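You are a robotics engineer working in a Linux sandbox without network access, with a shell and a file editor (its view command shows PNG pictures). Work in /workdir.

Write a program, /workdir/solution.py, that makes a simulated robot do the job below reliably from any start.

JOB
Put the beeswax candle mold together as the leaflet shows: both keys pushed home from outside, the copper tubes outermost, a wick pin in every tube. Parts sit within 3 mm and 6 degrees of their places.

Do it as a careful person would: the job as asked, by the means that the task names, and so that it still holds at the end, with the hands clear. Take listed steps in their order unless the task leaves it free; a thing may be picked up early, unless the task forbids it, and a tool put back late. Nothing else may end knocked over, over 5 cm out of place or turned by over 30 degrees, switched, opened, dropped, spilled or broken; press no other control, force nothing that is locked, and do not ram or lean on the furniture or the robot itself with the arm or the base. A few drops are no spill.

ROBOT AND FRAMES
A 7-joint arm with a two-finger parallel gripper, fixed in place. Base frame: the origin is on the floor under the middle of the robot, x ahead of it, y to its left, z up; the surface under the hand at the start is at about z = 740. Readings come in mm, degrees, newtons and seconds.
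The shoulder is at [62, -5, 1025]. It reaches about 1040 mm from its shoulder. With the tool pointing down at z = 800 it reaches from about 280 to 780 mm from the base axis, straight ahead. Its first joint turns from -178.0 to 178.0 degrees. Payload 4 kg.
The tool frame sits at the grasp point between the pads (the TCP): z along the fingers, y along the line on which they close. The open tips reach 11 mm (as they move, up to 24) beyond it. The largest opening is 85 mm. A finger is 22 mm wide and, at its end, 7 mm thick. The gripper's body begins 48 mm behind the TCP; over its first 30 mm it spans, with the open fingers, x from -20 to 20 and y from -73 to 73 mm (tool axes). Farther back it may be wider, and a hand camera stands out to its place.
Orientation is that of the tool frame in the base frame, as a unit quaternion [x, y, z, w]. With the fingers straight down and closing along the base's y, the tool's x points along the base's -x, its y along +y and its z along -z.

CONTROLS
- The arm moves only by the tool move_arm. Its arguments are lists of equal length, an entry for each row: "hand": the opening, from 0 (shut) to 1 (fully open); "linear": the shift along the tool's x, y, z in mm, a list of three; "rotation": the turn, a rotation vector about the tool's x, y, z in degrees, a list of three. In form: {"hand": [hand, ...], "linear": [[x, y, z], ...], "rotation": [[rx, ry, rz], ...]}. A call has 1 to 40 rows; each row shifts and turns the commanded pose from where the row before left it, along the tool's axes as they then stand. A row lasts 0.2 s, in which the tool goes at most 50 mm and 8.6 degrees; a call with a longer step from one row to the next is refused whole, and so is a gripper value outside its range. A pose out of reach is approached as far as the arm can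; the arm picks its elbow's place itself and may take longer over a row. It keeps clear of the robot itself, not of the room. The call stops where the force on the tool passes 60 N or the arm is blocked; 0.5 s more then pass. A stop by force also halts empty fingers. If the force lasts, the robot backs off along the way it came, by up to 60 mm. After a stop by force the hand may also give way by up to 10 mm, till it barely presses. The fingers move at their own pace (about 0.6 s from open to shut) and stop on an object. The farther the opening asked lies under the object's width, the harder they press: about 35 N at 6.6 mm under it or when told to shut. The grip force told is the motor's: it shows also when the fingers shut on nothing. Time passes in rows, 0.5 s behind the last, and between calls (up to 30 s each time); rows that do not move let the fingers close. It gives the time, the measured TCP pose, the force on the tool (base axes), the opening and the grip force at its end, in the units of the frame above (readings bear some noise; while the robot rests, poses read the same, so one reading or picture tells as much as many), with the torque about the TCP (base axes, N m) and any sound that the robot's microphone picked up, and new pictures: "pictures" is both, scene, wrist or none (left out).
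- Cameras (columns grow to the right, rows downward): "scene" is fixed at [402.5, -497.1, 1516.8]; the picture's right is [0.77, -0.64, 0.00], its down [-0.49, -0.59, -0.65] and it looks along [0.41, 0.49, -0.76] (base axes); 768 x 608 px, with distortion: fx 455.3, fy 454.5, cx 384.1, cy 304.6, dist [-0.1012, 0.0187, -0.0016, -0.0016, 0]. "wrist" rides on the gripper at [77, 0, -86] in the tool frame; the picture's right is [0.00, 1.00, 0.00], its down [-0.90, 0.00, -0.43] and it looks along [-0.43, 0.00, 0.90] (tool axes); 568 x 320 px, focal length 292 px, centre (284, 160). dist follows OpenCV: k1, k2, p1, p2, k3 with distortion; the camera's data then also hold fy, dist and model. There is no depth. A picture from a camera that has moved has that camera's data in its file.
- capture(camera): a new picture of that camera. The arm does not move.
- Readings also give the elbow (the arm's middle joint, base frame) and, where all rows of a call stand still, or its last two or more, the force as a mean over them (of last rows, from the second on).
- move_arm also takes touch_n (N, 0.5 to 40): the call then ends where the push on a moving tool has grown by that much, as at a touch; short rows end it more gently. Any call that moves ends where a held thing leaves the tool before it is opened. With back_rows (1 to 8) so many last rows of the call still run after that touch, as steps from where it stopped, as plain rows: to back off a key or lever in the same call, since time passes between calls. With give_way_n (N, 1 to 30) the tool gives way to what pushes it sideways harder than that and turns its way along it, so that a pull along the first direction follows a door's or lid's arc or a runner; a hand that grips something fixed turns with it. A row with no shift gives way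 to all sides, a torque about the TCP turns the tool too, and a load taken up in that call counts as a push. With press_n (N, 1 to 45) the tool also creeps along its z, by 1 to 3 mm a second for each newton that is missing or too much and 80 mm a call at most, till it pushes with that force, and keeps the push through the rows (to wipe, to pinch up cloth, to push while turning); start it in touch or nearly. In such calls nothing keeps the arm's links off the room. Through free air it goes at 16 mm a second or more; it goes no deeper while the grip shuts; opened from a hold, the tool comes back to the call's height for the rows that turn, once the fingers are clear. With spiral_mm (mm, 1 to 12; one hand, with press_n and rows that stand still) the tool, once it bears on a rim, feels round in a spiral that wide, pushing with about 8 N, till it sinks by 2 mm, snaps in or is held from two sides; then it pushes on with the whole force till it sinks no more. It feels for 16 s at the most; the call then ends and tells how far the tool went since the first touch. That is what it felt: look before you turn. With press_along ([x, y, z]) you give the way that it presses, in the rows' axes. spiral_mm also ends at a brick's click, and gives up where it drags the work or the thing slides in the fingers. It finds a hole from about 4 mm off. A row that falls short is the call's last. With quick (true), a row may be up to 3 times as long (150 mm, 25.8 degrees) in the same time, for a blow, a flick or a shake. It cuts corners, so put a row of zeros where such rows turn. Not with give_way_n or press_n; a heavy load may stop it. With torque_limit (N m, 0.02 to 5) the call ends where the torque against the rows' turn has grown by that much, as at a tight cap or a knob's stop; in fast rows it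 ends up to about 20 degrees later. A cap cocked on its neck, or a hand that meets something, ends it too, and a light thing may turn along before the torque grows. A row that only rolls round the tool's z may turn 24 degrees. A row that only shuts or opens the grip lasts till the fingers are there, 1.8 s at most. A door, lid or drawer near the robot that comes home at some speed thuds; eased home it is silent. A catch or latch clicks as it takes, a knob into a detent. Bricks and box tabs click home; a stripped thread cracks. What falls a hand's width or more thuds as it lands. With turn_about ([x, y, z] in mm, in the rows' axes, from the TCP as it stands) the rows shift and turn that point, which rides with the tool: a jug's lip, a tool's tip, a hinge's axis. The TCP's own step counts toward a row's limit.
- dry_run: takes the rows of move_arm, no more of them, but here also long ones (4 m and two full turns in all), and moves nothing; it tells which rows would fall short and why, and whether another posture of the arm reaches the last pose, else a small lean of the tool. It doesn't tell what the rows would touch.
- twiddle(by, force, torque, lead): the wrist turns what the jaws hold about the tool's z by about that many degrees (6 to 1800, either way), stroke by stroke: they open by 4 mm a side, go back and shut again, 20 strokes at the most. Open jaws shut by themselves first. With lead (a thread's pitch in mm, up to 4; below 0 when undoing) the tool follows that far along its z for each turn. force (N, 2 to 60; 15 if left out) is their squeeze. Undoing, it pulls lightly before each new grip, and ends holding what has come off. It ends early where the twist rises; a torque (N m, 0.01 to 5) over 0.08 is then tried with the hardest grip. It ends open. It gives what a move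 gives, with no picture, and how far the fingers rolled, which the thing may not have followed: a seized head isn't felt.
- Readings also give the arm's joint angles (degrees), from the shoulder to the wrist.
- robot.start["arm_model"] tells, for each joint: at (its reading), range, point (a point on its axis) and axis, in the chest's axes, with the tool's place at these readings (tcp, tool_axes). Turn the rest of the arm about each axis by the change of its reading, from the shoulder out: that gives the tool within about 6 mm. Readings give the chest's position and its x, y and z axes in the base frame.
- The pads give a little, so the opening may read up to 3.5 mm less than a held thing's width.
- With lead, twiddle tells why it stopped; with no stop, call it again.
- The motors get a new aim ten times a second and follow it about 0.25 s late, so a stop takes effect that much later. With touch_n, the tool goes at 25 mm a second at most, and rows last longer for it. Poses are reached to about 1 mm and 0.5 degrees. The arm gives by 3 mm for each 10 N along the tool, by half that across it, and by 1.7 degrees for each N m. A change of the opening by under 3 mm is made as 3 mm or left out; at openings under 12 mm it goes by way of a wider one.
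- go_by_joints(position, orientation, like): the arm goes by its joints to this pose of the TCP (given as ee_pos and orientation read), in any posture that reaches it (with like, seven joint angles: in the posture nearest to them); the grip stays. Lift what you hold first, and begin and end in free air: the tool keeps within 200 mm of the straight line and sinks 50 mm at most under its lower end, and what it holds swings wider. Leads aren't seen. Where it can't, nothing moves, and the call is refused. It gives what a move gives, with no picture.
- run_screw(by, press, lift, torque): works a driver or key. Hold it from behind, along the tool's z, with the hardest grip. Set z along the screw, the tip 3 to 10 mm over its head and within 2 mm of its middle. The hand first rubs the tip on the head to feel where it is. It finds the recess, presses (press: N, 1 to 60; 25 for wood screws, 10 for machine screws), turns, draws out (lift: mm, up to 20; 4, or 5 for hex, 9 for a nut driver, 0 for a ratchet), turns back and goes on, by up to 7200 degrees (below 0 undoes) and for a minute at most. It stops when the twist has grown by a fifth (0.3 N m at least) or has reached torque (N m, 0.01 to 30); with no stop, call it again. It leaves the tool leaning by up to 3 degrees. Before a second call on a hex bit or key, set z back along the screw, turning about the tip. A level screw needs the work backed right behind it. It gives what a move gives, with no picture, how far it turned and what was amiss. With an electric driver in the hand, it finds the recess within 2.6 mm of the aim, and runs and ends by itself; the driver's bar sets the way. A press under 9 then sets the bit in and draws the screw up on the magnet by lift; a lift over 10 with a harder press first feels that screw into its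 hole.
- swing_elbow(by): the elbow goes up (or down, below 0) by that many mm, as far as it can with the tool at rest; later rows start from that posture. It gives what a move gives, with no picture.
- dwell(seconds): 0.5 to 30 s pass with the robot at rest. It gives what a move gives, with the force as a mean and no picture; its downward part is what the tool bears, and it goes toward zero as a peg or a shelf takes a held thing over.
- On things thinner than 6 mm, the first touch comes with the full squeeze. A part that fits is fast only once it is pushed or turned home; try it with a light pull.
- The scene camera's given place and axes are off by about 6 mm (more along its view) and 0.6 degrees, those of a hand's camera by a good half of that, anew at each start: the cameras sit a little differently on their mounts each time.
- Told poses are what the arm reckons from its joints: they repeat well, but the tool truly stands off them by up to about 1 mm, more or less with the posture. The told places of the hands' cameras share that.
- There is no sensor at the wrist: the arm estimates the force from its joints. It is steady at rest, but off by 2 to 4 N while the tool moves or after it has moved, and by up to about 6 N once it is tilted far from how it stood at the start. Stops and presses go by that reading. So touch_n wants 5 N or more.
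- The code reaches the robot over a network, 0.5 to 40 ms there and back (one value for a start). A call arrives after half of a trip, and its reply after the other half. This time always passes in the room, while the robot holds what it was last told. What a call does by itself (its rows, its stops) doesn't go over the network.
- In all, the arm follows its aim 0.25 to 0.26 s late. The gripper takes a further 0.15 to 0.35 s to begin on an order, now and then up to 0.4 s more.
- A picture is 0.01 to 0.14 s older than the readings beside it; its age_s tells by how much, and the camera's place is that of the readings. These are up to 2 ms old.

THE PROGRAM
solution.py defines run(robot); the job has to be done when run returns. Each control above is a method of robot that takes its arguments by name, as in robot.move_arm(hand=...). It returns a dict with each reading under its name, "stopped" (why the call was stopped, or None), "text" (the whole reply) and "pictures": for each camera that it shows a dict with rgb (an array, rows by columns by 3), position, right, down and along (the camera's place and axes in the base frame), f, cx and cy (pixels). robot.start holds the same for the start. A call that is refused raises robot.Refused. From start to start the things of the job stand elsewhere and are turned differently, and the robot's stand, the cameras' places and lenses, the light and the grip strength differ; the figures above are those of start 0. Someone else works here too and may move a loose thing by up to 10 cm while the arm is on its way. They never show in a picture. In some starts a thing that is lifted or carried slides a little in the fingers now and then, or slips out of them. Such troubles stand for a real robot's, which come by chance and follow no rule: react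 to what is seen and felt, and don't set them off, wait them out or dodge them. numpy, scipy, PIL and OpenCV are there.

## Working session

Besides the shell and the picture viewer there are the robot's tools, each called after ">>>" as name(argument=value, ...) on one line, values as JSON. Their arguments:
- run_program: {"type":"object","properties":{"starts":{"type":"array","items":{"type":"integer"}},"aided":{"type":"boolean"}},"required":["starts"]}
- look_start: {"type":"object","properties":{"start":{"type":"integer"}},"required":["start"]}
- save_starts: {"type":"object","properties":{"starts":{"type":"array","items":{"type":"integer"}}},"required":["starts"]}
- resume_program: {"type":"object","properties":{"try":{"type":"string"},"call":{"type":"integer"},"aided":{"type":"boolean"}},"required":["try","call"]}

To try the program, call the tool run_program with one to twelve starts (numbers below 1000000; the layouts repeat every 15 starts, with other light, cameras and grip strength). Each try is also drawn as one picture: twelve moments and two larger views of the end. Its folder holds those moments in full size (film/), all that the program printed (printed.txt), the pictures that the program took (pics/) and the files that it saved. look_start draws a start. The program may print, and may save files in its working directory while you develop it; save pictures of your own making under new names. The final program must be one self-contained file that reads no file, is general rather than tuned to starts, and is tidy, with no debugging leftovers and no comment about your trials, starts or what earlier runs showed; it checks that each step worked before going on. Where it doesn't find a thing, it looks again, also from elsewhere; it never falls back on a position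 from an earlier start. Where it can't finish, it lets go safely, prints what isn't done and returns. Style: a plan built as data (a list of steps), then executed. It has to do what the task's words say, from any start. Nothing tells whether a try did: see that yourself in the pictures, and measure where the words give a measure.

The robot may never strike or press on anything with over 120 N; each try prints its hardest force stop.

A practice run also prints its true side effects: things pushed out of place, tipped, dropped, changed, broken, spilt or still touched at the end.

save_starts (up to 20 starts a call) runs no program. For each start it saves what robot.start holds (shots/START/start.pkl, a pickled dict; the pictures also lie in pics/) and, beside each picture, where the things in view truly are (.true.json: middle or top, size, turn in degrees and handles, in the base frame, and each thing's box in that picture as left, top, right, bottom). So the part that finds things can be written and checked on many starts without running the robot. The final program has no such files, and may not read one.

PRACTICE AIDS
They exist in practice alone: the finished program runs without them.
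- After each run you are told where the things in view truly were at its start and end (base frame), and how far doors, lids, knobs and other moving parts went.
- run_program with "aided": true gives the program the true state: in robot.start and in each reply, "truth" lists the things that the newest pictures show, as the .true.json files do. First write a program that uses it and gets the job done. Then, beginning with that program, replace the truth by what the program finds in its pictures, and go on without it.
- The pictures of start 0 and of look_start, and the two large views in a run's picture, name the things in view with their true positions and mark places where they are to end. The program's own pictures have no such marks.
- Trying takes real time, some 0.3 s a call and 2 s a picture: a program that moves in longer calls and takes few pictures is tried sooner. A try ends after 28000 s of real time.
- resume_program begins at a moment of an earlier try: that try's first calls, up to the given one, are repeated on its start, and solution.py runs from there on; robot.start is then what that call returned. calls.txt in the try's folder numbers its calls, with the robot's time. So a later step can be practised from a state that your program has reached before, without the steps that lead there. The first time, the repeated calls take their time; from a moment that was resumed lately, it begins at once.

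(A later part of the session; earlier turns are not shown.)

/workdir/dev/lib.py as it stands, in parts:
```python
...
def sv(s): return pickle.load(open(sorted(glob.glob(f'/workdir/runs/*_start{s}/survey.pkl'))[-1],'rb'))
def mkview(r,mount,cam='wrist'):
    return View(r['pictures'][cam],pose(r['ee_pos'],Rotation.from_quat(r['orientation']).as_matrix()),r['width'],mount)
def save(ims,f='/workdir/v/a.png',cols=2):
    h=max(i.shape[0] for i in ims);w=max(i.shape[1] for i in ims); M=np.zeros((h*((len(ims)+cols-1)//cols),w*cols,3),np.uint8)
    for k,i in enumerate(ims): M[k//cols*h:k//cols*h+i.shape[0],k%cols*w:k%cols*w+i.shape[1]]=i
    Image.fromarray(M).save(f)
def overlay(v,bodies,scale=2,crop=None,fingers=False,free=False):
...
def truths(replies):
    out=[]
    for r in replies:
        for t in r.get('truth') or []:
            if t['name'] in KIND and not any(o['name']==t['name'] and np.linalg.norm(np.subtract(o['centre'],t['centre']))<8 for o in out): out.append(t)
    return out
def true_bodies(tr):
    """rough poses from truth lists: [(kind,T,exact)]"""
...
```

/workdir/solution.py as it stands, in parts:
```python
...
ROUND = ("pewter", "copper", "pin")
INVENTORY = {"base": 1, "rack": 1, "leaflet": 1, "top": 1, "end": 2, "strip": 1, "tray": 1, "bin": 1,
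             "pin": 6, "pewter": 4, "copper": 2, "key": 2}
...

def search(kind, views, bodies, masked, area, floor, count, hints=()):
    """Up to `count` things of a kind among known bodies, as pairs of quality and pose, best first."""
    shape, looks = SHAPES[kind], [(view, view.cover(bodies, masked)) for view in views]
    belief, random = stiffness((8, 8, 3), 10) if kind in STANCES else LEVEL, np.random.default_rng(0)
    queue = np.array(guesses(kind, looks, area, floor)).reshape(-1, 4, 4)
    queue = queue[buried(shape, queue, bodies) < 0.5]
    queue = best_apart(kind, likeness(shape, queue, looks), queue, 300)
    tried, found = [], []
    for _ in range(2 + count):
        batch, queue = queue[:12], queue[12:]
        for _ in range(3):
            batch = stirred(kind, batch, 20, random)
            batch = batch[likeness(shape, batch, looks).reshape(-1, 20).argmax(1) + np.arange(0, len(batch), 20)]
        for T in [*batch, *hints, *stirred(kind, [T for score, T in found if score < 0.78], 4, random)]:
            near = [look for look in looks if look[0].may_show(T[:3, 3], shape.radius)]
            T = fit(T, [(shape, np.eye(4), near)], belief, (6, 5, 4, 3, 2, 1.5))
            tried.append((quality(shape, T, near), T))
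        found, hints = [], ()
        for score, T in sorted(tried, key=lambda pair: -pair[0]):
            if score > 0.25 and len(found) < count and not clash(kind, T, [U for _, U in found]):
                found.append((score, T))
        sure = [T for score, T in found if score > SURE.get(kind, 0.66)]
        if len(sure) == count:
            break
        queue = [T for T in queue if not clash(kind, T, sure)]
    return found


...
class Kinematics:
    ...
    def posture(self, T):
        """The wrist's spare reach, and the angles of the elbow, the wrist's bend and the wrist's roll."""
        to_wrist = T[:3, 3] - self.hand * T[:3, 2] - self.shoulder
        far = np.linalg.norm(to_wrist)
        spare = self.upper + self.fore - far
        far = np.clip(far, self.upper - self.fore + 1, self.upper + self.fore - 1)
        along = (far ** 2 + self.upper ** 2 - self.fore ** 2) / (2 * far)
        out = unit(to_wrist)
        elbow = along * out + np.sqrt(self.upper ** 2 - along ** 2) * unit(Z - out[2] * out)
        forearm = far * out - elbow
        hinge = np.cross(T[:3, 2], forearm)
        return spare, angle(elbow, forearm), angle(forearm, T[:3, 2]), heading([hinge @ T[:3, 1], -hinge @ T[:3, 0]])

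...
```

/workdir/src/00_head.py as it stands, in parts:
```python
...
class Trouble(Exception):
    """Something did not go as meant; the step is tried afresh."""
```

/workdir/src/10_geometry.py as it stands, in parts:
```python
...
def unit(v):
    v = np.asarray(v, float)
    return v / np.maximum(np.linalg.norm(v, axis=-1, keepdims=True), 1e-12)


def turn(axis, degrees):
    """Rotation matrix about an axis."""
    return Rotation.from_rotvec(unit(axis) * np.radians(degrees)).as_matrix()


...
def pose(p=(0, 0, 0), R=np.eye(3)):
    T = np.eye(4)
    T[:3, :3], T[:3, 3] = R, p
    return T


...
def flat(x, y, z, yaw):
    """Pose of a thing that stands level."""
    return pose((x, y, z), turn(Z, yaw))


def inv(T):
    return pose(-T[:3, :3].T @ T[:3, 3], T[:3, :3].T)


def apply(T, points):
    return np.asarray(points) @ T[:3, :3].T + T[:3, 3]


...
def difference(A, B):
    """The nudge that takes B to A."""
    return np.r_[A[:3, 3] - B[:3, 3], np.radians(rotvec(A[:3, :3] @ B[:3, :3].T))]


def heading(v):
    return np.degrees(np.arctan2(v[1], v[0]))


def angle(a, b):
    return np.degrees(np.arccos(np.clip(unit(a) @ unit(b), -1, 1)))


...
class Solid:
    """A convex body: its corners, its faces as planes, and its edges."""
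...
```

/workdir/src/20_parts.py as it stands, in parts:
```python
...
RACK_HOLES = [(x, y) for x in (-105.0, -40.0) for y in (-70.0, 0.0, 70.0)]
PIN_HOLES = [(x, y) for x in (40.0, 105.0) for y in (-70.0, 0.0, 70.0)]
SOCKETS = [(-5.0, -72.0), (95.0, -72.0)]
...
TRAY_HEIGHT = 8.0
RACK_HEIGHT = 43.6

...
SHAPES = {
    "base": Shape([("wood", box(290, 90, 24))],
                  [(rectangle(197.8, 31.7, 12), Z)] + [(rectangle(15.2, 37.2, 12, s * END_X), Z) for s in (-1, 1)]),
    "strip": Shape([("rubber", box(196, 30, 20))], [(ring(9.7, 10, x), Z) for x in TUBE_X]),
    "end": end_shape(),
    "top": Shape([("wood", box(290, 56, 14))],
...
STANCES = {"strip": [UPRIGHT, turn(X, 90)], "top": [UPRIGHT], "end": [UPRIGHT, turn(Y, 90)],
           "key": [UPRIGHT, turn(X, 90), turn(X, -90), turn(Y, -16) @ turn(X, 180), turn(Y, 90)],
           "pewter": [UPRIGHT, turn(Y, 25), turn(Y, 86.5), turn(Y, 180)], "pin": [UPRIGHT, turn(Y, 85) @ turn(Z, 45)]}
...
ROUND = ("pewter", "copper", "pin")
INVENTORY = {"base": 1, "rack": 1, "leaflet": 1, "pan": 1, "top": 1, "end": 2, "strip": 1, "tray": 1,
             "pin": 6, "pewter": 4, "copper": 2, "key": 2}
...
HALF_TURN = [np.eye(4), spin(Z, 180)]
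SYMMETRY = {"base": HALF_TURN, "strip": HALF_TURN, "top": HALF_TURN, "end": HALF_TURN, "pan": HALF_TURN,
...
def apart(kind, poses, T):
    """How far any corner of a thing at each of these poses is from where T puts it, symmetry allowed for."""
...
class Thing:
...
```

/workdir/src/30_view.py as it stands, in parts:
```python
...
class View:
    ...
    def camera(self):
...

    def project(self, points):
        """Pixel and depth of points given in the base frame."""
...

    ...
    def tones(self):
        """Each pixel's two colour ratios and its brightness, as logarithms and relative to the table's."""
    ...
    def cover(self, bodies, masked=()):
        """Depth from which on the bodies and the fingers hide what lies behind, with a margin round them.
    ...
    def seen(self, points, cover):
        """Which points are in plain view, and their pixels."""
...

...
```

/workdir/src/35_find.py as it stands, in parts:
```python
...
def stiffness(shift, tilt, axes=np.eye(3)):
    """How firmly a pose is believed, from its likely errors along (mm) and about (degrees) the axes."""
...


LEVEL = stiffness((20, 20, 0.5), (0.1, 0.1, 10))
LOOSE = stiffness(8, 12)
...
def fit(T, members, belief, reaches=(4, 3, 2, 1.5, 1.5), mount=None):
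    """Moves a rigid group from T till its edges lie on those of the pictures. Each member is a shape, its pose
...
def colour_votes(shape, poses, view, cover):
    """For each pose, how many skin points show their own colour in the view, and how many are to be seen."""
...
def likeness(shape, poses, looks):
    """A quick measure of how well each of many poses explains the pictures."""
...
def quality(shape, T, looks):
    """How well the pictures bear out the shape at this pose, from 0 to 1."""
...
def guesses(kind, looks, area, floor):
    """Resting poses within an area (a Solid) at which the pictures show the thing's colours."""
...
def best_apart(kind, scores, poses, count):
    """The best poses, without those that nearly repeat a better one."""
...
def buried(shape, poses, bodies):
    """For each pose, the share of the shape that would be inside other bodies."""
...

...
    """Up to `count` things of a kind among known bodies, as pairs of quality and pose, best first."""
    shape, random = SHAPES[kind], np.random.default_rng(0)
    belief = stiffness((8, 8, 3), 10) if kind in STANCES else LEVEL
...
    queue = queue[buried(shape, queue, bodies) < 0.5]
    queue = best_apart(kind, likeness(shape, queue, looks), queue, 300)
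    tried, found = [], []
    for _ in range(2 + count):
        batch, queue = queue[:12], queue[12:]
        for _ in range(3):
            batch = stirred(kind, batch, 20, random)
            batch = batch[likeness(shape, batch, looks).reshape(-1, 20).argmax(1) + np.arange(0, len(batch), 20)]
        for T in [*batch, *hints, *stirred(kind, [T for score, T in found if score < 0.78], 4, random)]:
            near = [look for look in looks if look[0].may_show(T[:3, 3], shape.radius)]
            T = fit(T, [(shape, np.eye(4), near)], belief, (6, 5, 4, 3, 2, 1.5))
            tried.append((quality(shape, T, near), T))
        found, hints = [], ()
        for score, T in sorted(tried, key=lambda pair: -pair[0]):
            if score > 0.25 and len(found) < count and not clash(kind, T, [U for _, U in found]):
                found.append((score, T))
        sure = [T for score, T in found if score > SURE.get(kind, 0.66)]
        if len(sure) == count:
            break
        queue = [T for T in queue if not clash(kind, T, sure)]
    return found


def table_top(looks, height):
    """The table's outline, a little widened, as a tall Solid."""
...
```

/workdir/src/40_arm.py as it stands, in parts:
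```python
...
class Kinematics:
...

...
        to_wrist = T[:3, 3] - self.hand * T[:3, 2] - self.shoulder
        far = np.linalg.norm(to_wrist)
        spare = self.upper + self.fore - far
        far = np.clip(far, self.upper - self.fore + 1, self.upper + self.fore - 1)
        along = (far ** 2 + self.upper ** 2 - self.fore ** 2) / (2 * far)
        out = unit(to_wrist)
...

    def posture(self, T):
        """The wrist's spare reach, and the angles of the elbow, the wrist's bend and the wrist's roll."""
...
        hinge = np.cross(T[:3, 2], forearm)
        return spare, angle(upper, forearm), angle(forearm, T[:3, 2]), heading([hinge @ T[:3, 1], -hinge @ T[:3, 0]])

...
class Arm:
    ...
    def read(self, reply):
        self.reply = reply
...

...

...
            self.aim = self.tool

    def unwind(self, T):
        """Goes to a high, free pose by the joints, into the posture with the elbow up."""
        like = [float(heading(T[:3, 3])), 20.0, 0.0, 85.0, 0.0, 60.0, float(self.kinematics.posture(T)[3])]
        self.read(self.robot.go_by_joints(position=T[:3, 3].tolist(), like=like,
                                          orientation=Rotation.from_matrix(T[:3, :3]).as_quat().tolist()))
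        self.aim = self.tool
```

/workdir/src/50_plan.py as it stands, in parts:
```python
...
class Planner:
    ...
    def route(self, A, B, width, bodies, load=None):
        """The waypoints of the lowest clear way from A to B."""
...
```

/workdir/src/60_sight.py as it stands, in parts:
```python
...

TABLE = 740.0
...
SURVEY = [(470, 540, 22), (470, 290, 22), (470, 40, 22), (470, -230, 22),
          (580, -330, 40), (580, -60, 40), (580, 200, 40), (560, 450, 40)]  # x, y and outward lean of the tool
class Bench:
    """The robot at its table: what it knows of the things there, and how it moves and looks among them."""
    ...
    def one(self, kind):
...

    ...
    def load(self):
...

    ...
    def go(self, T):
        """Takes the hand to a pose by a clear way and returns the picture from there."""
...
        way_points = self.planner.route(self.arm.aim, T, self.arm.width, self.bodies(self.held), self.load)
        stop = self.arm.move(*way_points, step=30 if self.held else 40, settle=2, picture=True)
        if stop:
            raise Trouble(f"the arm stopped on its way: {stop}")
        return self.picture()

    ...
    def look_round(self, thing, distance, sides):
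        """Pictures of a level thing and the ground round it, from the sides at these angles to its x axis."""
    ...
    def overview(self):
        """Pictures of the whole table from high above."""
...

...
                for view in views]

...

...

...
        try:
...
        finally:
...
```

```bash
cd /workdir && python - <<'E'
p='src/35_find.py'; s=open(p).read()
s=s.replace('''def search(kind, views, bodies, masked, area, floor, count, hints=()):
    """Up to `count` things of a kind among known bodies, as pairs of quality and pose, best first."""
    shape, looks = SHAPES[kind], [(view, view.cover(bodies, masked)) for view in views]
    belief, random = stiffness((8, 8, 3), 10) if kind in STANCES else LEVEL, np.random.default_rng(0)
    queue = np.array(guesses(kind, looks, area, floor)).reshape(-1, 4, 4)
''','''def search(kind, looks, bodies, area, floors, count, hints=()):
    """Up to `count` things of a kind among known bodies, as pairs of quality and pose, best first."""
    shape, random = SHAPES[kind], np.random.default_rng(0)
    belief = stiffness((8, 8, 3), 10) if kind in STANCES else LEVEL
    queue = np.array([T for floor in floors for T in guesses(kind, looks, area, floor)]).reshape(-1, 4, 4)
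''')
open(p,'w').write(s)
p='src/40_arm.py'; s=open(p).read()
s=s.replace('''    def posture(self, T):
        """The wrist's spare reach, and the angles of the elbow, the wrist's bend and the wrist's roll."""
        to_wrist''','''    def elbow(self, T):
        """The wrist's spare reach, and the upper arm and the forearm as vectors."""
        to_wrist''').replace('''        elbow = along * out + np.sqrt(self.upper ** 2 - along ** 2) * unit(Z - out[2] * out)
        forearm = far * out - elbow
        hinge = np.cross(T[:3, 2], forearm)
        return spare, angle(elbow, forearm),''','''        upper = along * out + np.sqrt(self.upper ** 2 - along ** 2) * unit(Z - out[2] * out)
        return spare, upper, far * out - upper

    def posture(self, T):
        """The wrist's spare reach, and the angles of the elbow, the wrist's bend and the wrist's roll."""
        spare, upper, forearm = self.elbow(T)
        hinge = np.cross(T[:3, 2], forearm)
        return spare, angle(upper, forearm),''').replace('''    def unwind(self, T):''','''    def raise_elbow(self):
        """Swings the elbow back up where it has drifted down to one side."""
        sag = (self.kinematics.shoulder + self.kinematics.elbow(self.tool)[1])[2] - self.reply["elbow"][2]
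        if sag > 40:
            self.read(self.robot.swing_elbow(by=float(sag)))
            self.aim = self.tool

    def unwind(self, T):''')
open(p,'w').write(s)
p='src/60_sight.py'; s=open(p).read()
s=s.replace('''        way_points = self.planner.route(''','''        self.arm.raise_elbow()
        way_points = self.planner.route(''')
s+='''
    def looks(self, views, *without):
        """The views with their covers, for a study of the things that are left out of these."""
        bodies = self.bodies(self.held, *without)
        carried = self.held is not None and self.held not in without
        return [(view, view.cover(bodies + carried * [(self.held and self.held.shape, carried and view.tool @ self.hold)]))
                for view in views]

    def find(self, kind, views, area, floors, count, without=(), hints=()):
        """Searches the pictures for things of a kind, where no known thing shows."""
        others = [thing for thing in self.things if thing is not self.held and thing not in without]
        masked = [thing.body for thing in others if kind in STANCES and thing.kind not in CARRIERS]
        looks = [(view, np.minimum(cover, view.cover([], masked))) for view, cover in self.looks(views, *without)]
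        return search(kind, looks, [thing.body for thing in others], area, floors, count, hints)

    def add(self, kind, views, floors):
        """Enters the things of a kind that are still missing from the list."""
        missing = INVENTORY[kind] - sum(thing.kind == kind for thing in self.things)
        rack = self.one("rack")
        hints = [rack.pose @ place for place in RACK_PLACES.get(kind, [])] if rack else []
        found = self.find(kind, views, self.table_top, floors, missing, hints=hints) if missing else []
        self.things += [Thing(kind, T) for _, T in found]

    def survey(self):
        """Looks the whole table over and lists afresh all that is not part of the mold."""
        views = self.overview()
        self.things[:] = self.mold
        self.table_top = table_top(self.looks(views), TABLE)
        for kind in FIXTURES:
            self.add(kind, views, [TABLE])
        if not self.one("base"):
            raise Trouble("the base is not to be seen")
        self.planner.table = TABLE + TALLEST
        try:
            close = self.look_round(self.one("base"), 300, (0, 90, 180, 270))
            self.fit_mold(views + close, calibrate=True)
            for thing in filter(None, map(self.one, CARRIERS)):
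                close += self.look_round(thing, 350, (0, 90, 180, 270))
        finally:
            self.planner.table = TABLE
        self.things[:] = self.mold
        for kind in INVENTORY:
            self.add(kind, views + close, [TABLE + 4 * (kind in STANCES)])

    @property
    def mold(self):
        return [thing for thing in self.things if thing.kind == "base" or thing.place is not None]

    def move_mold(self, T):
        for thing in self.mold:
            thing.pose = flat(*T[:2, 3], TABLE + 12, heading(T[:3, 0])) @ (np.eye(4) if thing.place is None else thing.place)

    def fit_mold(self, views, calibrate=False):
        """Corrects the mold's place from its wooden parts and tells how well the pictures bear it out."""
        base = self.one("base")
        self.move_mold(base.pose)
        frame = [thing for thing in self.mold if thing.kind in ("base", "end", "top")]
        members = [(thing.shape, inv(base.pose) @ thing.pose, self.looks(views, thing)) for thing in frame]
        T = fit(base.pose, members, LEVEL, (8, 6, 4, 3, 2, 1.5, 1.5), self.mount if calibrate else None)
        self.move_mold(T)
        return max(quality(shape, T @ place, looks) for shape, place, looks in members)
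'''
s=s.replace('TABLE = 740.0\n','TABLE = 740.0\nTALLEST = 145.0\n')
open(p,'w').write(s)
p='src/20_parts.py'; s=open(p).read()
s=s.replace('''HALF_TURN = [''','''FIXTURES = ("base", "rack", "leaflet", "pan", "tray")
CARRIERS = ("rack", "tray")
HALF_TURN = [''').replace('''TRAY_HEIGHT = 8.0
''','''RACK_PLACES = {"pewter": [pose((x, y, 62)) for x, y in RACK_HOLES], "copper": [pose((x, y, 62)) for x, y in RACK_HOLES],
               "pin": [pose((x, y, 63.5)) for x, y in PIN_HOLES]}
TRAY_HEIGHT = 8.0
''').replace('''{"base": 1, "rack": 1, "leaflet": 1, "top": 1, "end": 2, "strip": 1, "tray": 1, "bin": 1,'''.replace('"bin"','"pan"'),'''{"base": 1, "rack": 1, "leaflet": 1, "pan": 1, "top": 1, "end": 2, "strip": 1, "tray": 1,''')
open(p,'w').write(s)
E
cat > dev/t4.py <<'E'
exec(open('/workdir/dev/lib.py').read())
class Fake:
    def __init__(s,d): s.start=d[0]
def go(s):
    d=sv(s); B=Bench(Fake(d)); V=[mkview(r,B.mount) for r in d[1:]]; tr=true_bodies(truths(d)); t0=time.time()
    B.overview=lambda:V[:8]
    def lr(thing,dist,sides):
        Q.append(f'[{thing.kind} {thing.pose[:2,3].round()}]'); return {'base':V[8:12],'rack':V[12:16],'tray':V[16:]}[thing.kind]
    B.look_round=lr; Q=[]; f=B.find
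    def find(k,*a,**kw):
        res=f(k,*a,**kw); line=k[:3]
        for q,T in res:
            e=[np.linalg.norm(U[:3,3]-T[:3,3]) for a,U,_ in tr if a==k]
            line+=f' {100*q:.0f}'+('' if k=='pin' or not e or min(e)<3.5 else f'/{min(e):.0f}' if len(e)>=INVENTORY[k] or min(e)<30 else '?')
            if k in('pan','leaflet'): line+=f'({T[0,3]:.0f},{T[1,3]:.0f},{heading(T[:3,0]):.0f})'
        Q.append(line); return res
    B.find=find
    B.survey(); print(s,' '.join(Q),round(time.time()-t0),flush=True)
    pickle.dump((B.mount,[(t.kind,t.pose) for t in B.things],B.table_top.corners),open(f'/workdir/dev/found{s}.pkl','wb'))
    return V,B
if __name__=='__main__':
  for s in map(int,sys.argv[1:]): V,B=go(s)
  save([overlay(v,B.bodies(),1.5) for v in [V[i] for i in(0,2,5,7,13,17)]])
E
echo 'export OMP_NUM_THREADS=1; python dev/t4.py 30 32 33 36 > v/o1 & python dev/t4.py 37 39 43 44 >v/o2; wait; cat v/o1 v/o2' > dev/all4.sh; sh dev/all4.sh
```

```text
30 bas 79 rac 64 lea 73(922,112,10) pan 65(883,512,-180) tra 48/4 [base [588. 135.]] [rack [ 610. -191.]] [tray [584. 435.]] rac 64 lea 68(922,111,10) pan 68(885,514,0) top 72 end 61 60 str 64 tra 73 pin 44 44 43 42 42 41 pew 79 60/417 59 59/330 cop 70 67? key 79 66 58
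32 bas 64/6 rac 34/5 lea 64(875,126,3) pan 63(828,565,1) tra 41/7 [base [608. 192.]] [rack [ 531. -131.]] [tray [528. 484.]] rac 41/7 lea 49(871,217,-178) pan 67(831,563,-180) top 67 end 57/4 56/4 str 56 tra 68 pin 48 47 47 47 46 41 pew 65/5 60/4 58/6 53/182 cop 69? 67/4 key 67 61/4 64
33 bas 72/5 rac 38/6 lea 64(864,112,-2) pan 55(830,563,-0) tra 50/5 [base [581. 219.]] [rack [ 533. -131.]] [tray [532. 485.]] rac 64 lea 75(868,111,-2) pan 69(836,565,-180) top 90 end 71 71 str 82 tra 82 pin 58 55 53 51 50 50 pew 80 78 70 69 cop 81 79? key 80 78 38
36 bas 80/5 rac 59/4 lea 55(867,6,11) pan 56(837,469,-0) tra 26/277 [base [547.  82.]] [rack [ 554. -233.]] [tray [800. 473.]] rac 58 lea 61(864,6,-169) pan 66(835,465,-180) top 73 end 64 63 str 78 tra 77 pin 51 50 49 47 47 47 pew 76 70 62 60/272 cop 76? 72 key 72 67 55
37 bas 69/8 rac 65/10 lea 58(823,170,-170) pan 57(780,616,0) tra 45/9 [base [532. 211.]] [rack [484. -97.]] [tray [489. 534.]] rac 79 lea 72(824,174,10) pan 66(785,614,0) top 85 end 75 72 str 90 tra 80 pin 70 70 68 68 65 64 pew 84 84 82 72 cop 82? 82 key 85 82 38
39 bas 72/9 rac 61/7 lea 57(932,-59,-1) pan 63(892,407,-0) tra 31/258 [base [609.  68.]] [rack [ 606. -300.]] [tray [830. 416.]] rac 48/4 lea 59(932,-47,-2) pan 61(890,415,0) top 69/5 end 53/4 52/5 str 65/5 tra 66/5 pin 55 54 50 50 49 45 pew 63/4 62/506 62/136 61/130 cop 64/4 57? key 58/4 53/5 68
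43 bas 74/5 rac 63/6 lea 57(939,108,1) pan 61(890,571,-0) tra 42/6 [base [607. 171.]] [rack [ 587. -142.]] [tray [581. 475.]] rac 69 lea 73(933,107,-0) pan 72(886,564,0) top 91 end 74 73 str 91 tra 86 pin 65 62 61 61 57 53 pew 84 81 80 75 cop 85? 84 key 88 84 37
44 bas 71/8 rac 57/8 lea 59(887,183,-7) pan 61(841,573,-179) tra 41/7 [base [574. 163.]] [rack [ 543. -144.]] [tray [540. 489.]] rac 37/4 lea 58(874,181,-7) pan 66(835,568,-180) top 51/97 end 63 61 str 67 tra 62 pin 49 49 46 43 42 41 pew 73/4 64/251 62/4 61/246 cop 68? 66/4 key 68/4 59 66
```

```bash
cd /workdir && cat > dev/t9.py <<'E'
exec(open('/workdir/dev/lib.py').read())
for s in (30,32,33,36,37,39,43,44):
    d=sv(s); tr=true_bodies(truths(d)); T0=[T for k,T,_ in tr if k=='base'][0]
    m=[np.eye(4)]; V=[mkview(r,m) for r in d[1:13]]; L=[(v,v.cover([])) for v in V]
    Ts=fit(T0,[(SHAPES['base'],np.eye(4),L[:8])],LEVEL,(8,6,4,3,2,1.5,1.5))
    for name,sched in (('a',[(L,(8,6,4,3,2,1.5,1.5))]),('b',[(L,(12,10,8,8,6,6,4,4,3,3,2,2,1.5,1.5))]),('c',[(L[:8],(6,6,4,4,3,2)),(L,(6,4,4,3,3,2,2,1.5,1.5))])):
        m[0]=np.eye(4); T=flat(*Ts[:2,3],752,heading(Ts[:3,0]))
        for l,r in sched: T=fit(flat(*T[:2,3],752,heading(T[:3,0])),[(SHAPES['base'],np.eye(4),l)],LEVEL,r,m)
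        dm=difference(m[0],np.eye(4))
        print(s,name,(T-T0)[:3,3],dm[:3],np.degrees(dm[3:]),round(quality(SHAPES['base'],T,L),2),round(quality(SHAPES['base'],T,L[8:]),2))
E
python dev/t9.py
```

```text
30 a [-0.63 -0.36 -0.26] [ 2.06  1.94 -3.45] [ 0.36 -0.15  0.02] 0.86 0.86
30 b [-0.64 -0.37 -0.26] [ 2.06  1.95 -3.46] [ 0.36 -0.15  0.02] 0.86 0.87
30 c [-0.63 -0.37 -0.26] [ 2.05  1.94 -3.46] [ 0.36 -0.15  0.02] 0.86 0.87
32 a [-3.48 -0.83  1.19] [-1.68 -0.08  0.74] [0.29 0.37 0.45] 0.82 0.67
32 b [ 0.32  0.09 -0.26] [-1.03 -5.17  0.85] [0.12 0.28 0.41] 0.94 0.92
32 c [ 0.32  0.09 -0.26] [-1.03 -5.17  0.85] [0.12 0.28 0.41] 0.94 0.92
33 a [ 0.64  0.03 -0.61] [ 2.26 -2.05 -5.79] [ 0.26  0.03 -0.17] 0.91 0.89
33 b [ 0.64  0.04 -0.61] [ 2.27 -2.06 -5.8 ] [ 0.25  0.03 -0.17] 0.91 0.89
33 c [ 0.64  0.04 -0.61] [ 2.27 -2.06 -5.8 ] [ 0.25  0.03 -0.17] 0.91 0.89
36 a [ 1.49 -0.08 -0.39] [0.98 1.4  4.63] [-0.01  0.05 -0.02] 0.87 0.86
36 b [ 1.49 -0.08 -0.4 ] [0.99 1.4  4.64] [-0.01  0.05 -0.02] 0.87 0.86
36 c [ 1.49 -0.08 -0.4 ] [0.99 1.4  4.64] [-0.01  0.05 -0.02] 0.87 0.86
37 a [-0.02 -0.1  -0.11] [-1.92 -5.26  4.65] [ 0.15  0.32 -0.38] 0.94 0.92
37 b [-0.02 -0.1  -0.11] [-1.92 -5.26  4.65] [ 0.15  0.32 -0.38] 0.94 0.92
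37 c [-0.02 -0.1  -0.11] [-1.92 -5.26  4.65] [ 0.14  0.32 -0.38] 0.94 0.92
39 a [ 3.38 -3.05  0.55] [-0.92  1.18  0.17] [-0.08 -0.38 -0.15] 0.67 0.41
39 b [ 0.09 -0.41  0.38] [-3.35  3.53  1.16] [-0.17 -0.43 -0.14] 0.9 0.87
39 c [ 1.5   1.59 -0.14] [-5.37  2.24  1.42] [-0.16 -0.42 -0.19] 0.79 0.57
43 a [-0.26 -0.31 -0.3 ] [1.92 3.86 3.89] [ 0.15  0.26 -0.24] 0.93 0.92
43 b [-0.26 -0.31 -0.3 ] [1.92 3.86 3.89] [ 0.15  0.26 -0.24] 0.93 0.92
43 c [-0.26 -0.31 -0.3 ] [1.92 3.86 3.89] [ 0.15  0.26 -0.24] 0.93 0.92
44 a [ 1.04  2.49 -0.74] [-0.63  3.84  4.15] [-0.23  0.1   0.36] 0.79 0.59
44 b [-0.42 -0.06 -0.46] [1.84 4.57 4.59] [-0.36  0.08  0.42] 0.96 0.95
44 c [-0.42 -0.06 -0.46] [1.84 4.58 4.59] [-0.36  0.08  0.42] 0.96 0.95
```

```bash
cd /workdir && python - <<'E'
p='src/60_sight.py'; s=open(p).read()
old=s[s.index('    def survey(self):'):s.index('    @property\n    def mold')]
s=s.replace(old,'''    def take_stock(self, kinds, views):
        self.things[:] = self.mold
        for kind in kinds:
            self.add(kind, views, [TABLE + 4 * (kind in STANCES)])

    def survey(self):
        """Looks the whole table over and lists afresh all that is not part of the mold."""
        views = self.overview()
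        self.table_top = table_top([(view, view.cover([])) for view in views], TABLE)
        self.take_stock(("base", "leaflet"), views)
        if not self.one("base"):
            raise Trouble("the base is not to be seen")
        self.planner.table = TABLE + TALLEST
        try:
            views += self.look_round(self.one("base"), 300, (0, 90, 180, 270))
            self.fit_mold(views, 2 * (12, 10, 8, 8, 6, 6, 4, 4, 3, 3, 2, 2, 1.5, 1.5), self.mount)
            self.take_stock(FIXTURES, views)
            for thing in filter(None, map(self.one, CARRIERS)):
                views += self.look_round(thing, 350, (0, 90, 180, 270))
        finally:
            self.planner.table = TABLE
        self.take_stock(INVENTORY, views)

''')
s=s.replace('''    def fit_mold(self, views, calibrate=False):''','''    def fit_mold(self, views, reaches=(8, 6, 4, 3, 2, 1.5, 1.5), mount=None):''').replace('''LEVEL, (8, 6, 4, 3, 2, 1.5, 1.5), self.mount if calibrate else None)''','''LEVEL, reaches, mount)''')
s=s.replace('''        masked = [thing.body for thing in others if kind in STANCES and thing.kind not in CARRIERS]''','''        masked = [thing.body for thing in others if thing.kind in SCENERY or kind in STANCES and thing.kind not in CARRIERS]''')
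open(p,'w').write(s)
p='src/20_parts.py'; s=open(p).read()
s=s.replace('''FIXTURES = ("base", "rack", "leaflet", "pan", "tray")
CARRIERS = ("rack", "tray")
''','''SCENERY = ("leaflet", "pan")
CARRIERS = ("rack", "tray")
''').replace('''{"base": 1, "rack": 1, "leaflet": 1, "pan": 1,''','''{"base": 1, "leaflet": 1, "pan": 1, "rack": 1,''')
open(p,'w').write(s)
E
sed -i 's/self.take_stock(FIXTURES, views)/self.take_stock(SCENERY + CARRIERS, views)/' src/60_sight.py; sh dev/all4.sh
```

```text
30 bas 79 lea 73(922,112,10) [base [588. 135.]] lea 67(923,111,10) pan 68(885,514,-180) rac 64 tra 44 [rack [ 611. -193.]] [tray [585. 434.]] lea 68(922,111,10) pan 67(885,514,-180) rac 64 top 72 end 61 60 str 64 tra 73 pin 44 44 44 43 43 40 pew 79 62/420 60 59 cop 70 68? key 79 66 76
32 bas 64/6 lea 64(875,126,3) [base [608. 192.]] lea 67(879,129,2) pan 66(835,565,0) rac 77 tra 52 [rack [ 534. -132.]] [tray [535. 485.]] lea 73(878,127,2) pan 66(834,565,-179) rac 74 top 93 end 72 72 str 75 tra 84 pin 65 65 64 62 62 62 pew 82 82 82 67/597 cop 84 80? key 87 79 50
33 bas 72/5 lea 64(864,112,-2) [base [581. 219.]] lea 75(868,111,-2) pan 68(836,565,0) rac 65 tra 59 [rack [ 535. -134.]] [tray [536. 485.]] lea 75(868,111,-2) pan 69(836,565,-180) rac 65 top 90 end 71 71 str 82 tra 82 pin 58 55 53 51 51 50 pew 80 75 70 69 cop 81 79? key 80 78 43
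36 bas 80/5 lea 55(867,6,11) [base [547.  82.]] lea 69(865,6,11) pan 68(836,465,-180) rac 57 tra [rack [ 552. -235.]] lea 69(865,6,11) pan 66(836,465,0) rac 58 top 69 end 65 60 str 78 tra 75 pin 51 49 49 48 47 45 pew 75 70 62/494 61 cop 74? 72 key 75 71 48
37 bas 69/8 lea 58(823,170,-170) [base [532. 211.]] lea 70(826,164,10) pan 64(785,614,1) rac 85 tra 50 [rack [490. -98.]] [tray [494. 536.]] lea 72(824,174,10) pan 65(784,614,1) rac 79 top 84 end 75 72 str 90 tra 80 pin 70 70 68 68 65 64 pew 84 84 82 72 cop 83? 82 key 85 82 46
39 bas 72/9 lea 57(932,-59,-1) [base [609.  68.]] lea 70(927,-45,-2) pan 68(885,415,-180) rac 63 tra 35/620 [rack [ 603. -293.]] [tray [ 635. -283.]] lea 68(927,-45,-2) pan 68(884,415,-0) rac 65 top 91 end 76 76 str 93 tra 88 pin 70 65 64 64 62 61 pew 84 81 77 67/124 cop 81 80? key 86 79 51
43 bas 74/5 lea 57(939,108,1) [base [607. 171.]] lea 74(933,99,0) pan 71(886,564,180) rac 70 tra 55 [rack [ 585. -145.]] [tray [580. 470.]] lea 73(933,107,-0) pan 72(886,564,0) rac 69 top 91 end 74 73 str 91 tra 86 pin 65 63 61 60 57 53 pew 84 80 80 75 cop 85? 84 key 88 84 42
44 bas 71/8 lea 59(887,183,-7) [base [574. 163.]] lea 73(876,179,-7) pan 69(835,564,0) rac 71 tra 49 [rack [ 535. -146.]] [tray [535. 485.]] lea 73(875,179,-7) pan 71(834,564,0) rac 72 top 72/32 end 79 77 str 91 tra 86 pin 71 70 70 65 61 58 pew 87 78 72 65/267 cop 84? 84 key 87 79 43
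```

```bash
cd /workdir && cat > dev/t7.py <<'E'
exec(open('/workdir/dev/lib.py').read())
K=sys.argv[1]; ims=[]
def crop(v,B,p,r=50):
    u=v.project(p)[0]; x,y=np.clip(u-r,0,v.size-2*r).astype(int); return overlay(v,B,2.5,(x,y,x+2*r,y+2*r))
for s in map(int,sys.argv[2:]):
    d=sv(s); mount,things,_=pickle.load(open(f'dev/found{s}.pkl','rb')); V=[mkview(r,mount) for r in d[1:]]; tr=true_bodies(truths(d))
    B=[(SHAPES[a],b) for a,b in things]
    pts=[T[:3,3] for k,T in things if k==K and min(np.linalg.norm((T-U)[:3,3]) for a,U,_ in tr if a==K)>5]+[U[:3,3] for a,U,_ in tr if a==K and min(np.linalg.norm((T-U)[:3,3]) for k,T in things if k==K)>5]
    for p in pts:
        print(s,p); vs=sorted([v for v in V if v.seen(p[None],v.cover([]))[0][0]],key=lambda v:v.project(p)[1])[:6]
        ims+=[crop(v,[(SHAPES[a],b) for a,b in things if a==K],p) for v in vs]+[np.zeros((250,250,3),np.uint8)]*(6-len(vs))
save(ims,cols=6)
E
python dev/t7.py pewter 32 36 39 44
```

```text
32 [675.36 434.16 743.48]
32 [ 381. -159.  751.]
36 [1031.53 -143.22  754.27]
36 [ 545. -217.  802.]
39 [ 820.54 -234.75  788.69]
39 [ 613. -344.  799.]
44 [788.59 -16.49 783.51]
44 [ 538. -106.  759.]
```

View /workdir/v/a.png

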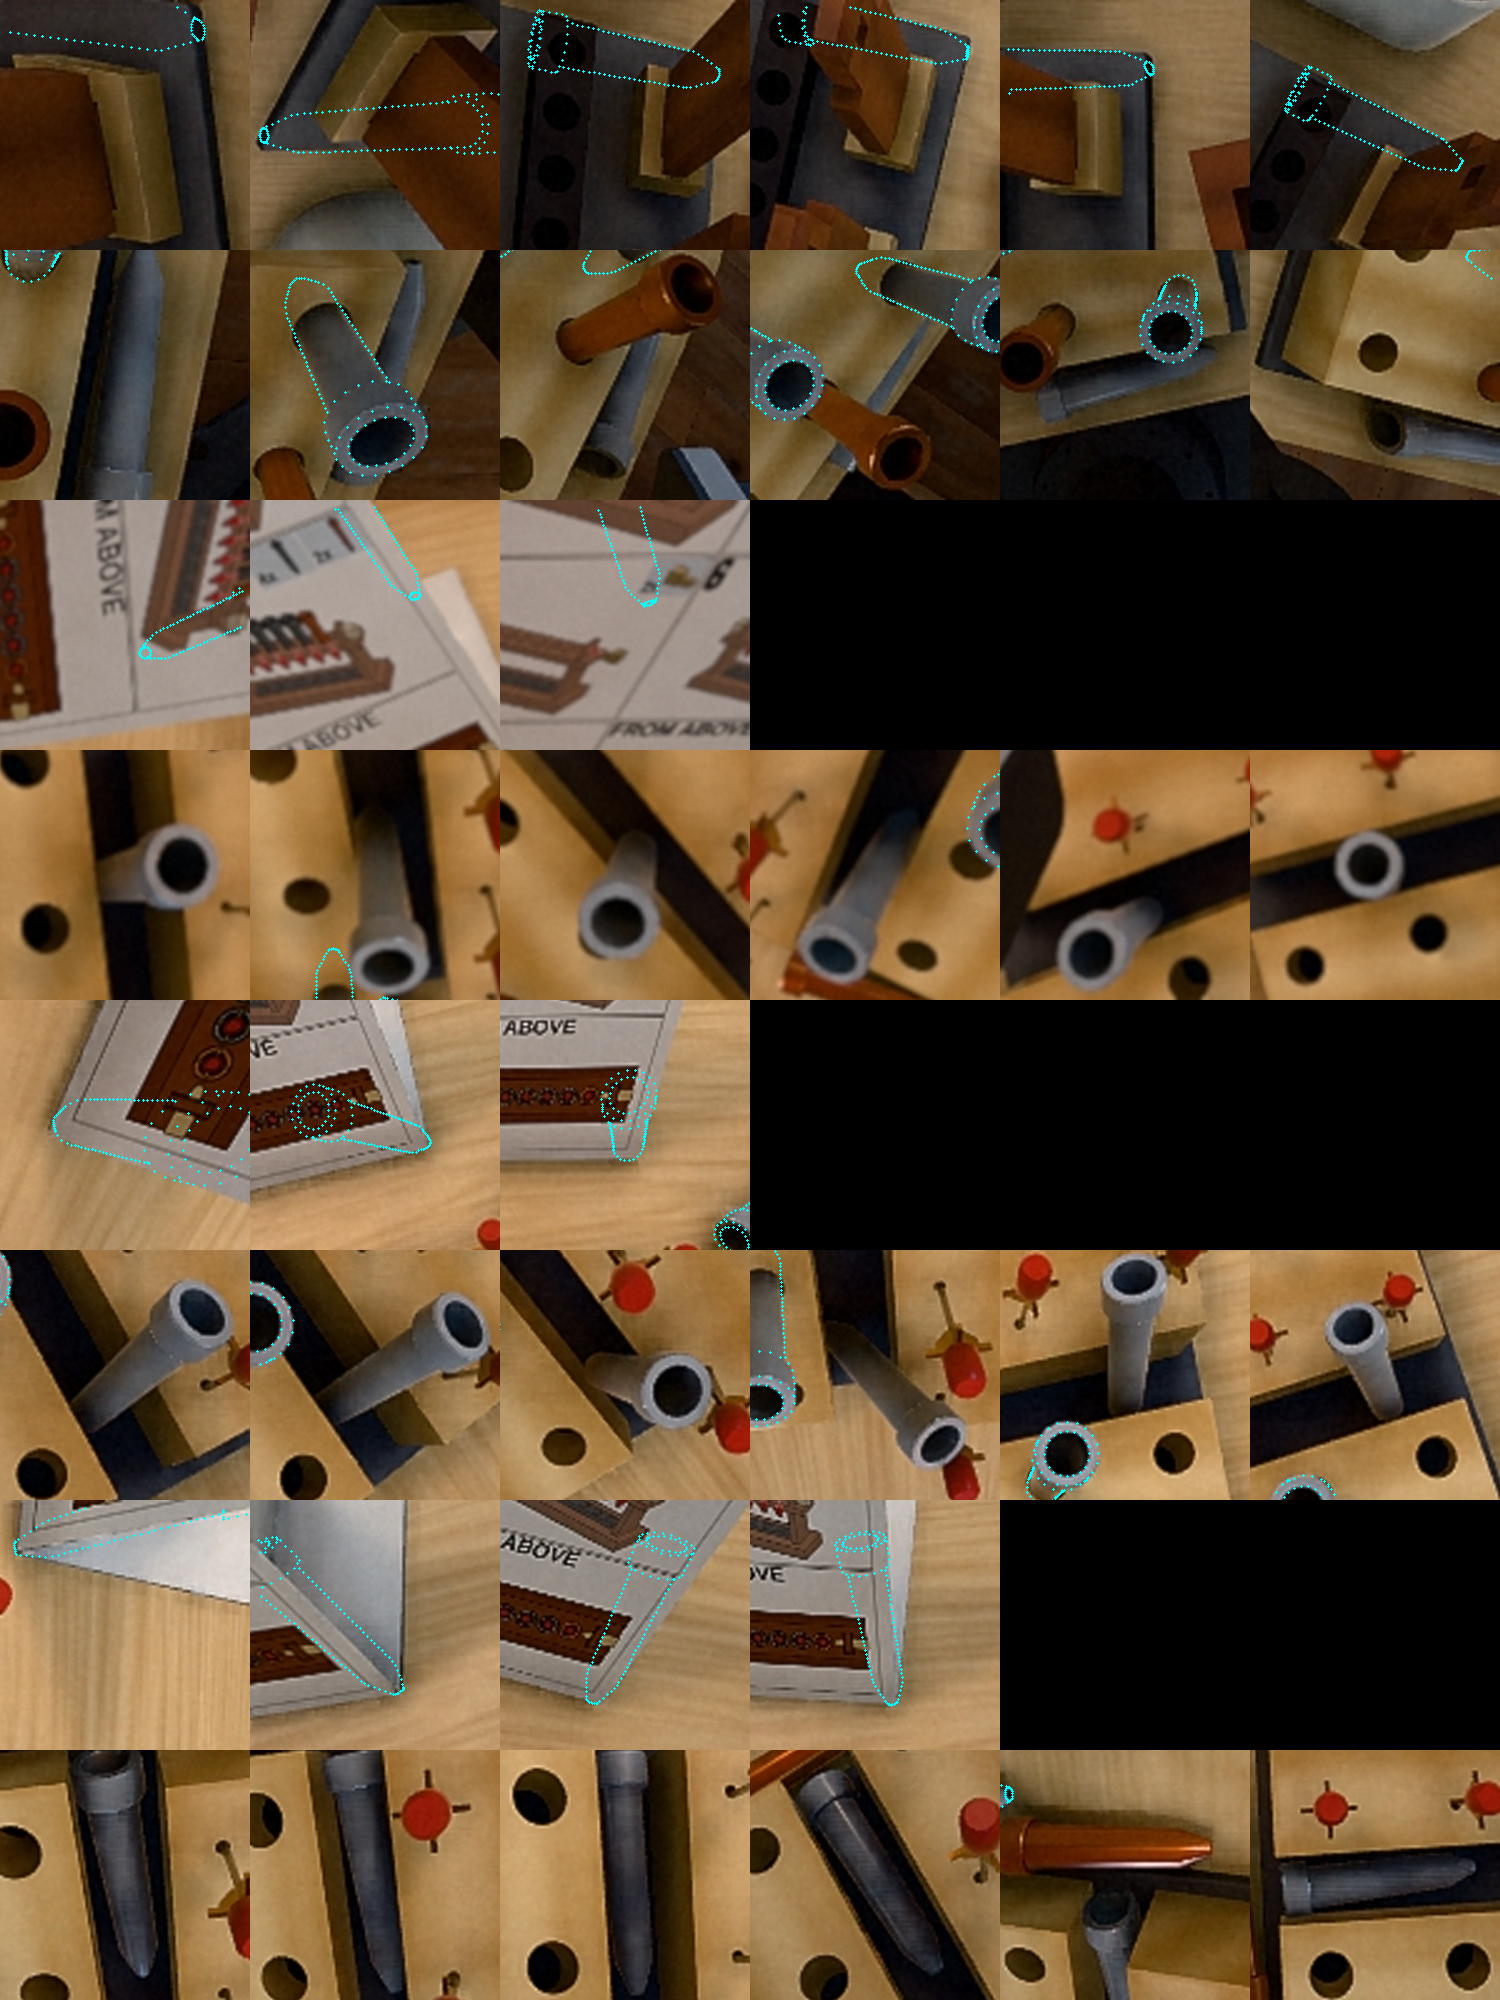

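```bash
cd /workdir && cat > dev/t5.py <<'E'
exec(open('/workdir/dev/lib.py').read())
class Fake:
    def __init__(s,d): s.start=d[0]
def load(s):
    d=sv(s); B=Bench(Fake(d)); mount,things,area=pickle.load(open(f'dev/found{s}.pkl','rb')); B.mount[0]=mount[0]; B.table_top=Solid(area)
    B.things+=[Thing(k,T) for k,T in things]; return B,[mkview(r,B.mount) for r in d[1:]],truths(d)
if __name__=='__main__':
 kind='pewter'; sh=SHAPES[kind]
 for s,p in ((30,(575,-264,802)),(32,(381,-159,751)),(36,(545,-217,802)),(39,(613,-344,799)),(44,(538,-106,759))):
    B,V,tr=load(s); B.things[:]=[t for t in B.things if t.kind not in('pewter','copper','key')]
    t=[t for t in tr if np.linalg.norm(np.subtract(t['centre'],p))<3][0]
    masked=[t.body for t in B.things if t.kind not in CARRIERS]; L=[(v,v.cover(B.bodies(),masked)) for v in V]
    C=np.array([pose(p,turn(Z,a)@turn(Y,t['tilt'])) for a in range(0,360,6)]); T=C[likeness(sh,C,L).argmax()]
    T=fit(T,[(sh,np.eye(4),L)],LOOSE); G=np.array(guesses(kind,L,B.table_top,744)); G=G[buried(sh,G,B.bodies())<.5]; lk=likeness(sh,G,L); Q=np.array(best_apart(kind,lk,G,300)); e=apart(kind,Q,T)
    col=sum(colour_votes(sh,T[None],v,c) for v,c in L)
    print(s,t['tilt'],T[:3,3],T[:3,2],'q',round(quality(sh,T,L),2),'col',(col[0]/col[1]),'like',likeness(sh,T[None],L),'min guess',apart(kind,G,T).min().round(),'ranks',[(int(i),int(e[i])) for i in np.flatnonzero(e<25)[:4]],np.sort(lk)[::-1][[0,12,50,200]], apply(inv(B.one('rack').pose),T[:3,3]))
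    pts,nrm,_=sh.skin; w=apply(T,pts); tn=[]
    for v,c in L:
        seen,_,wh=v.seen(w,c); f=((v.camera[:3,3]-w)*(nrm@T[:3,:3].T)).sum(1)>0; tn.append(v.tones[wh[:,1],wh[:,0]][seen&f])
    print('   tones',*np.percentile(np.vstack(tn),[20,50,80],axis=0).T)
E
python dev/t5.py
```

```text
30 0 [ 574.67 -263.36  802.29] [ 0.   -0.02  1.  ] q 0.62 col [0.55] like [0.61] min guess 5.0 ranks [(9, 4), (246, 15)] [0.69 0.47 0.29 0.16] [-40.05 -68.82  61.81]
   tones [-0.19 -0.11 -0.02] [-0.02  0.25  0.38] [-0.79 -0.53 -0.35]
32 87 [ 381.31 -159.43  751.12] [-0.05  1.    0.06] q 0.57 col [0.49] like [0.4] min guess 6.0 ranks [(28, 6), (31, 15), (37, 23), (100, 18)] [0.66 0.42 0.31 0.18] [-152.5   -28.29   10.77]
   tones [-0.28 -0.23 -0.06] [0.26 0.44 0.48] [-1.48 -0.65 -0.47]
36 0 [ 546.48 -216.61  801.91] [-0.01 -0.    1.  ] q 0.6 col [0.54] like [0.57] min guess 4.0 ranks [(3, 4)] [0.62 0.4  0.29 0.19] [-4.45 17.95 61.98]
   tones [-0.23 -0.14 -0.01] [-0.    0.31  0.44] [-1.37 -0.72 -0.37]
39 24 [ 612.75 -343.87  798.79] [0.41 0.08 0.91] q 0.59 col [0.41] like [0.44] min guess 11.0 ranks [(31, 10), (78, 11), (84, 21), (132, 19)] [0.75 0.46 0.31 0.2 ] [  9.68 -51.02  58.49]
   tones [-0.18 -0.07  0.05] [-0.09  0.16  0.37] [-1.43 -0.89 -0.56]
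44 87 [ 537.54 -106.64  759.19] [-0.06  1.    0.06] q 0.41 col [0.27] like [0.31] min guess 19.0 ranks [(16, 18)] [0.66 0.35 0.25 0.16] [ 2.69 38.99 19.17]
   tones [-0.25 -0.18 -0.09] [0.38 0.45 0.53] [-1.57 -1.23 -0.86]
```

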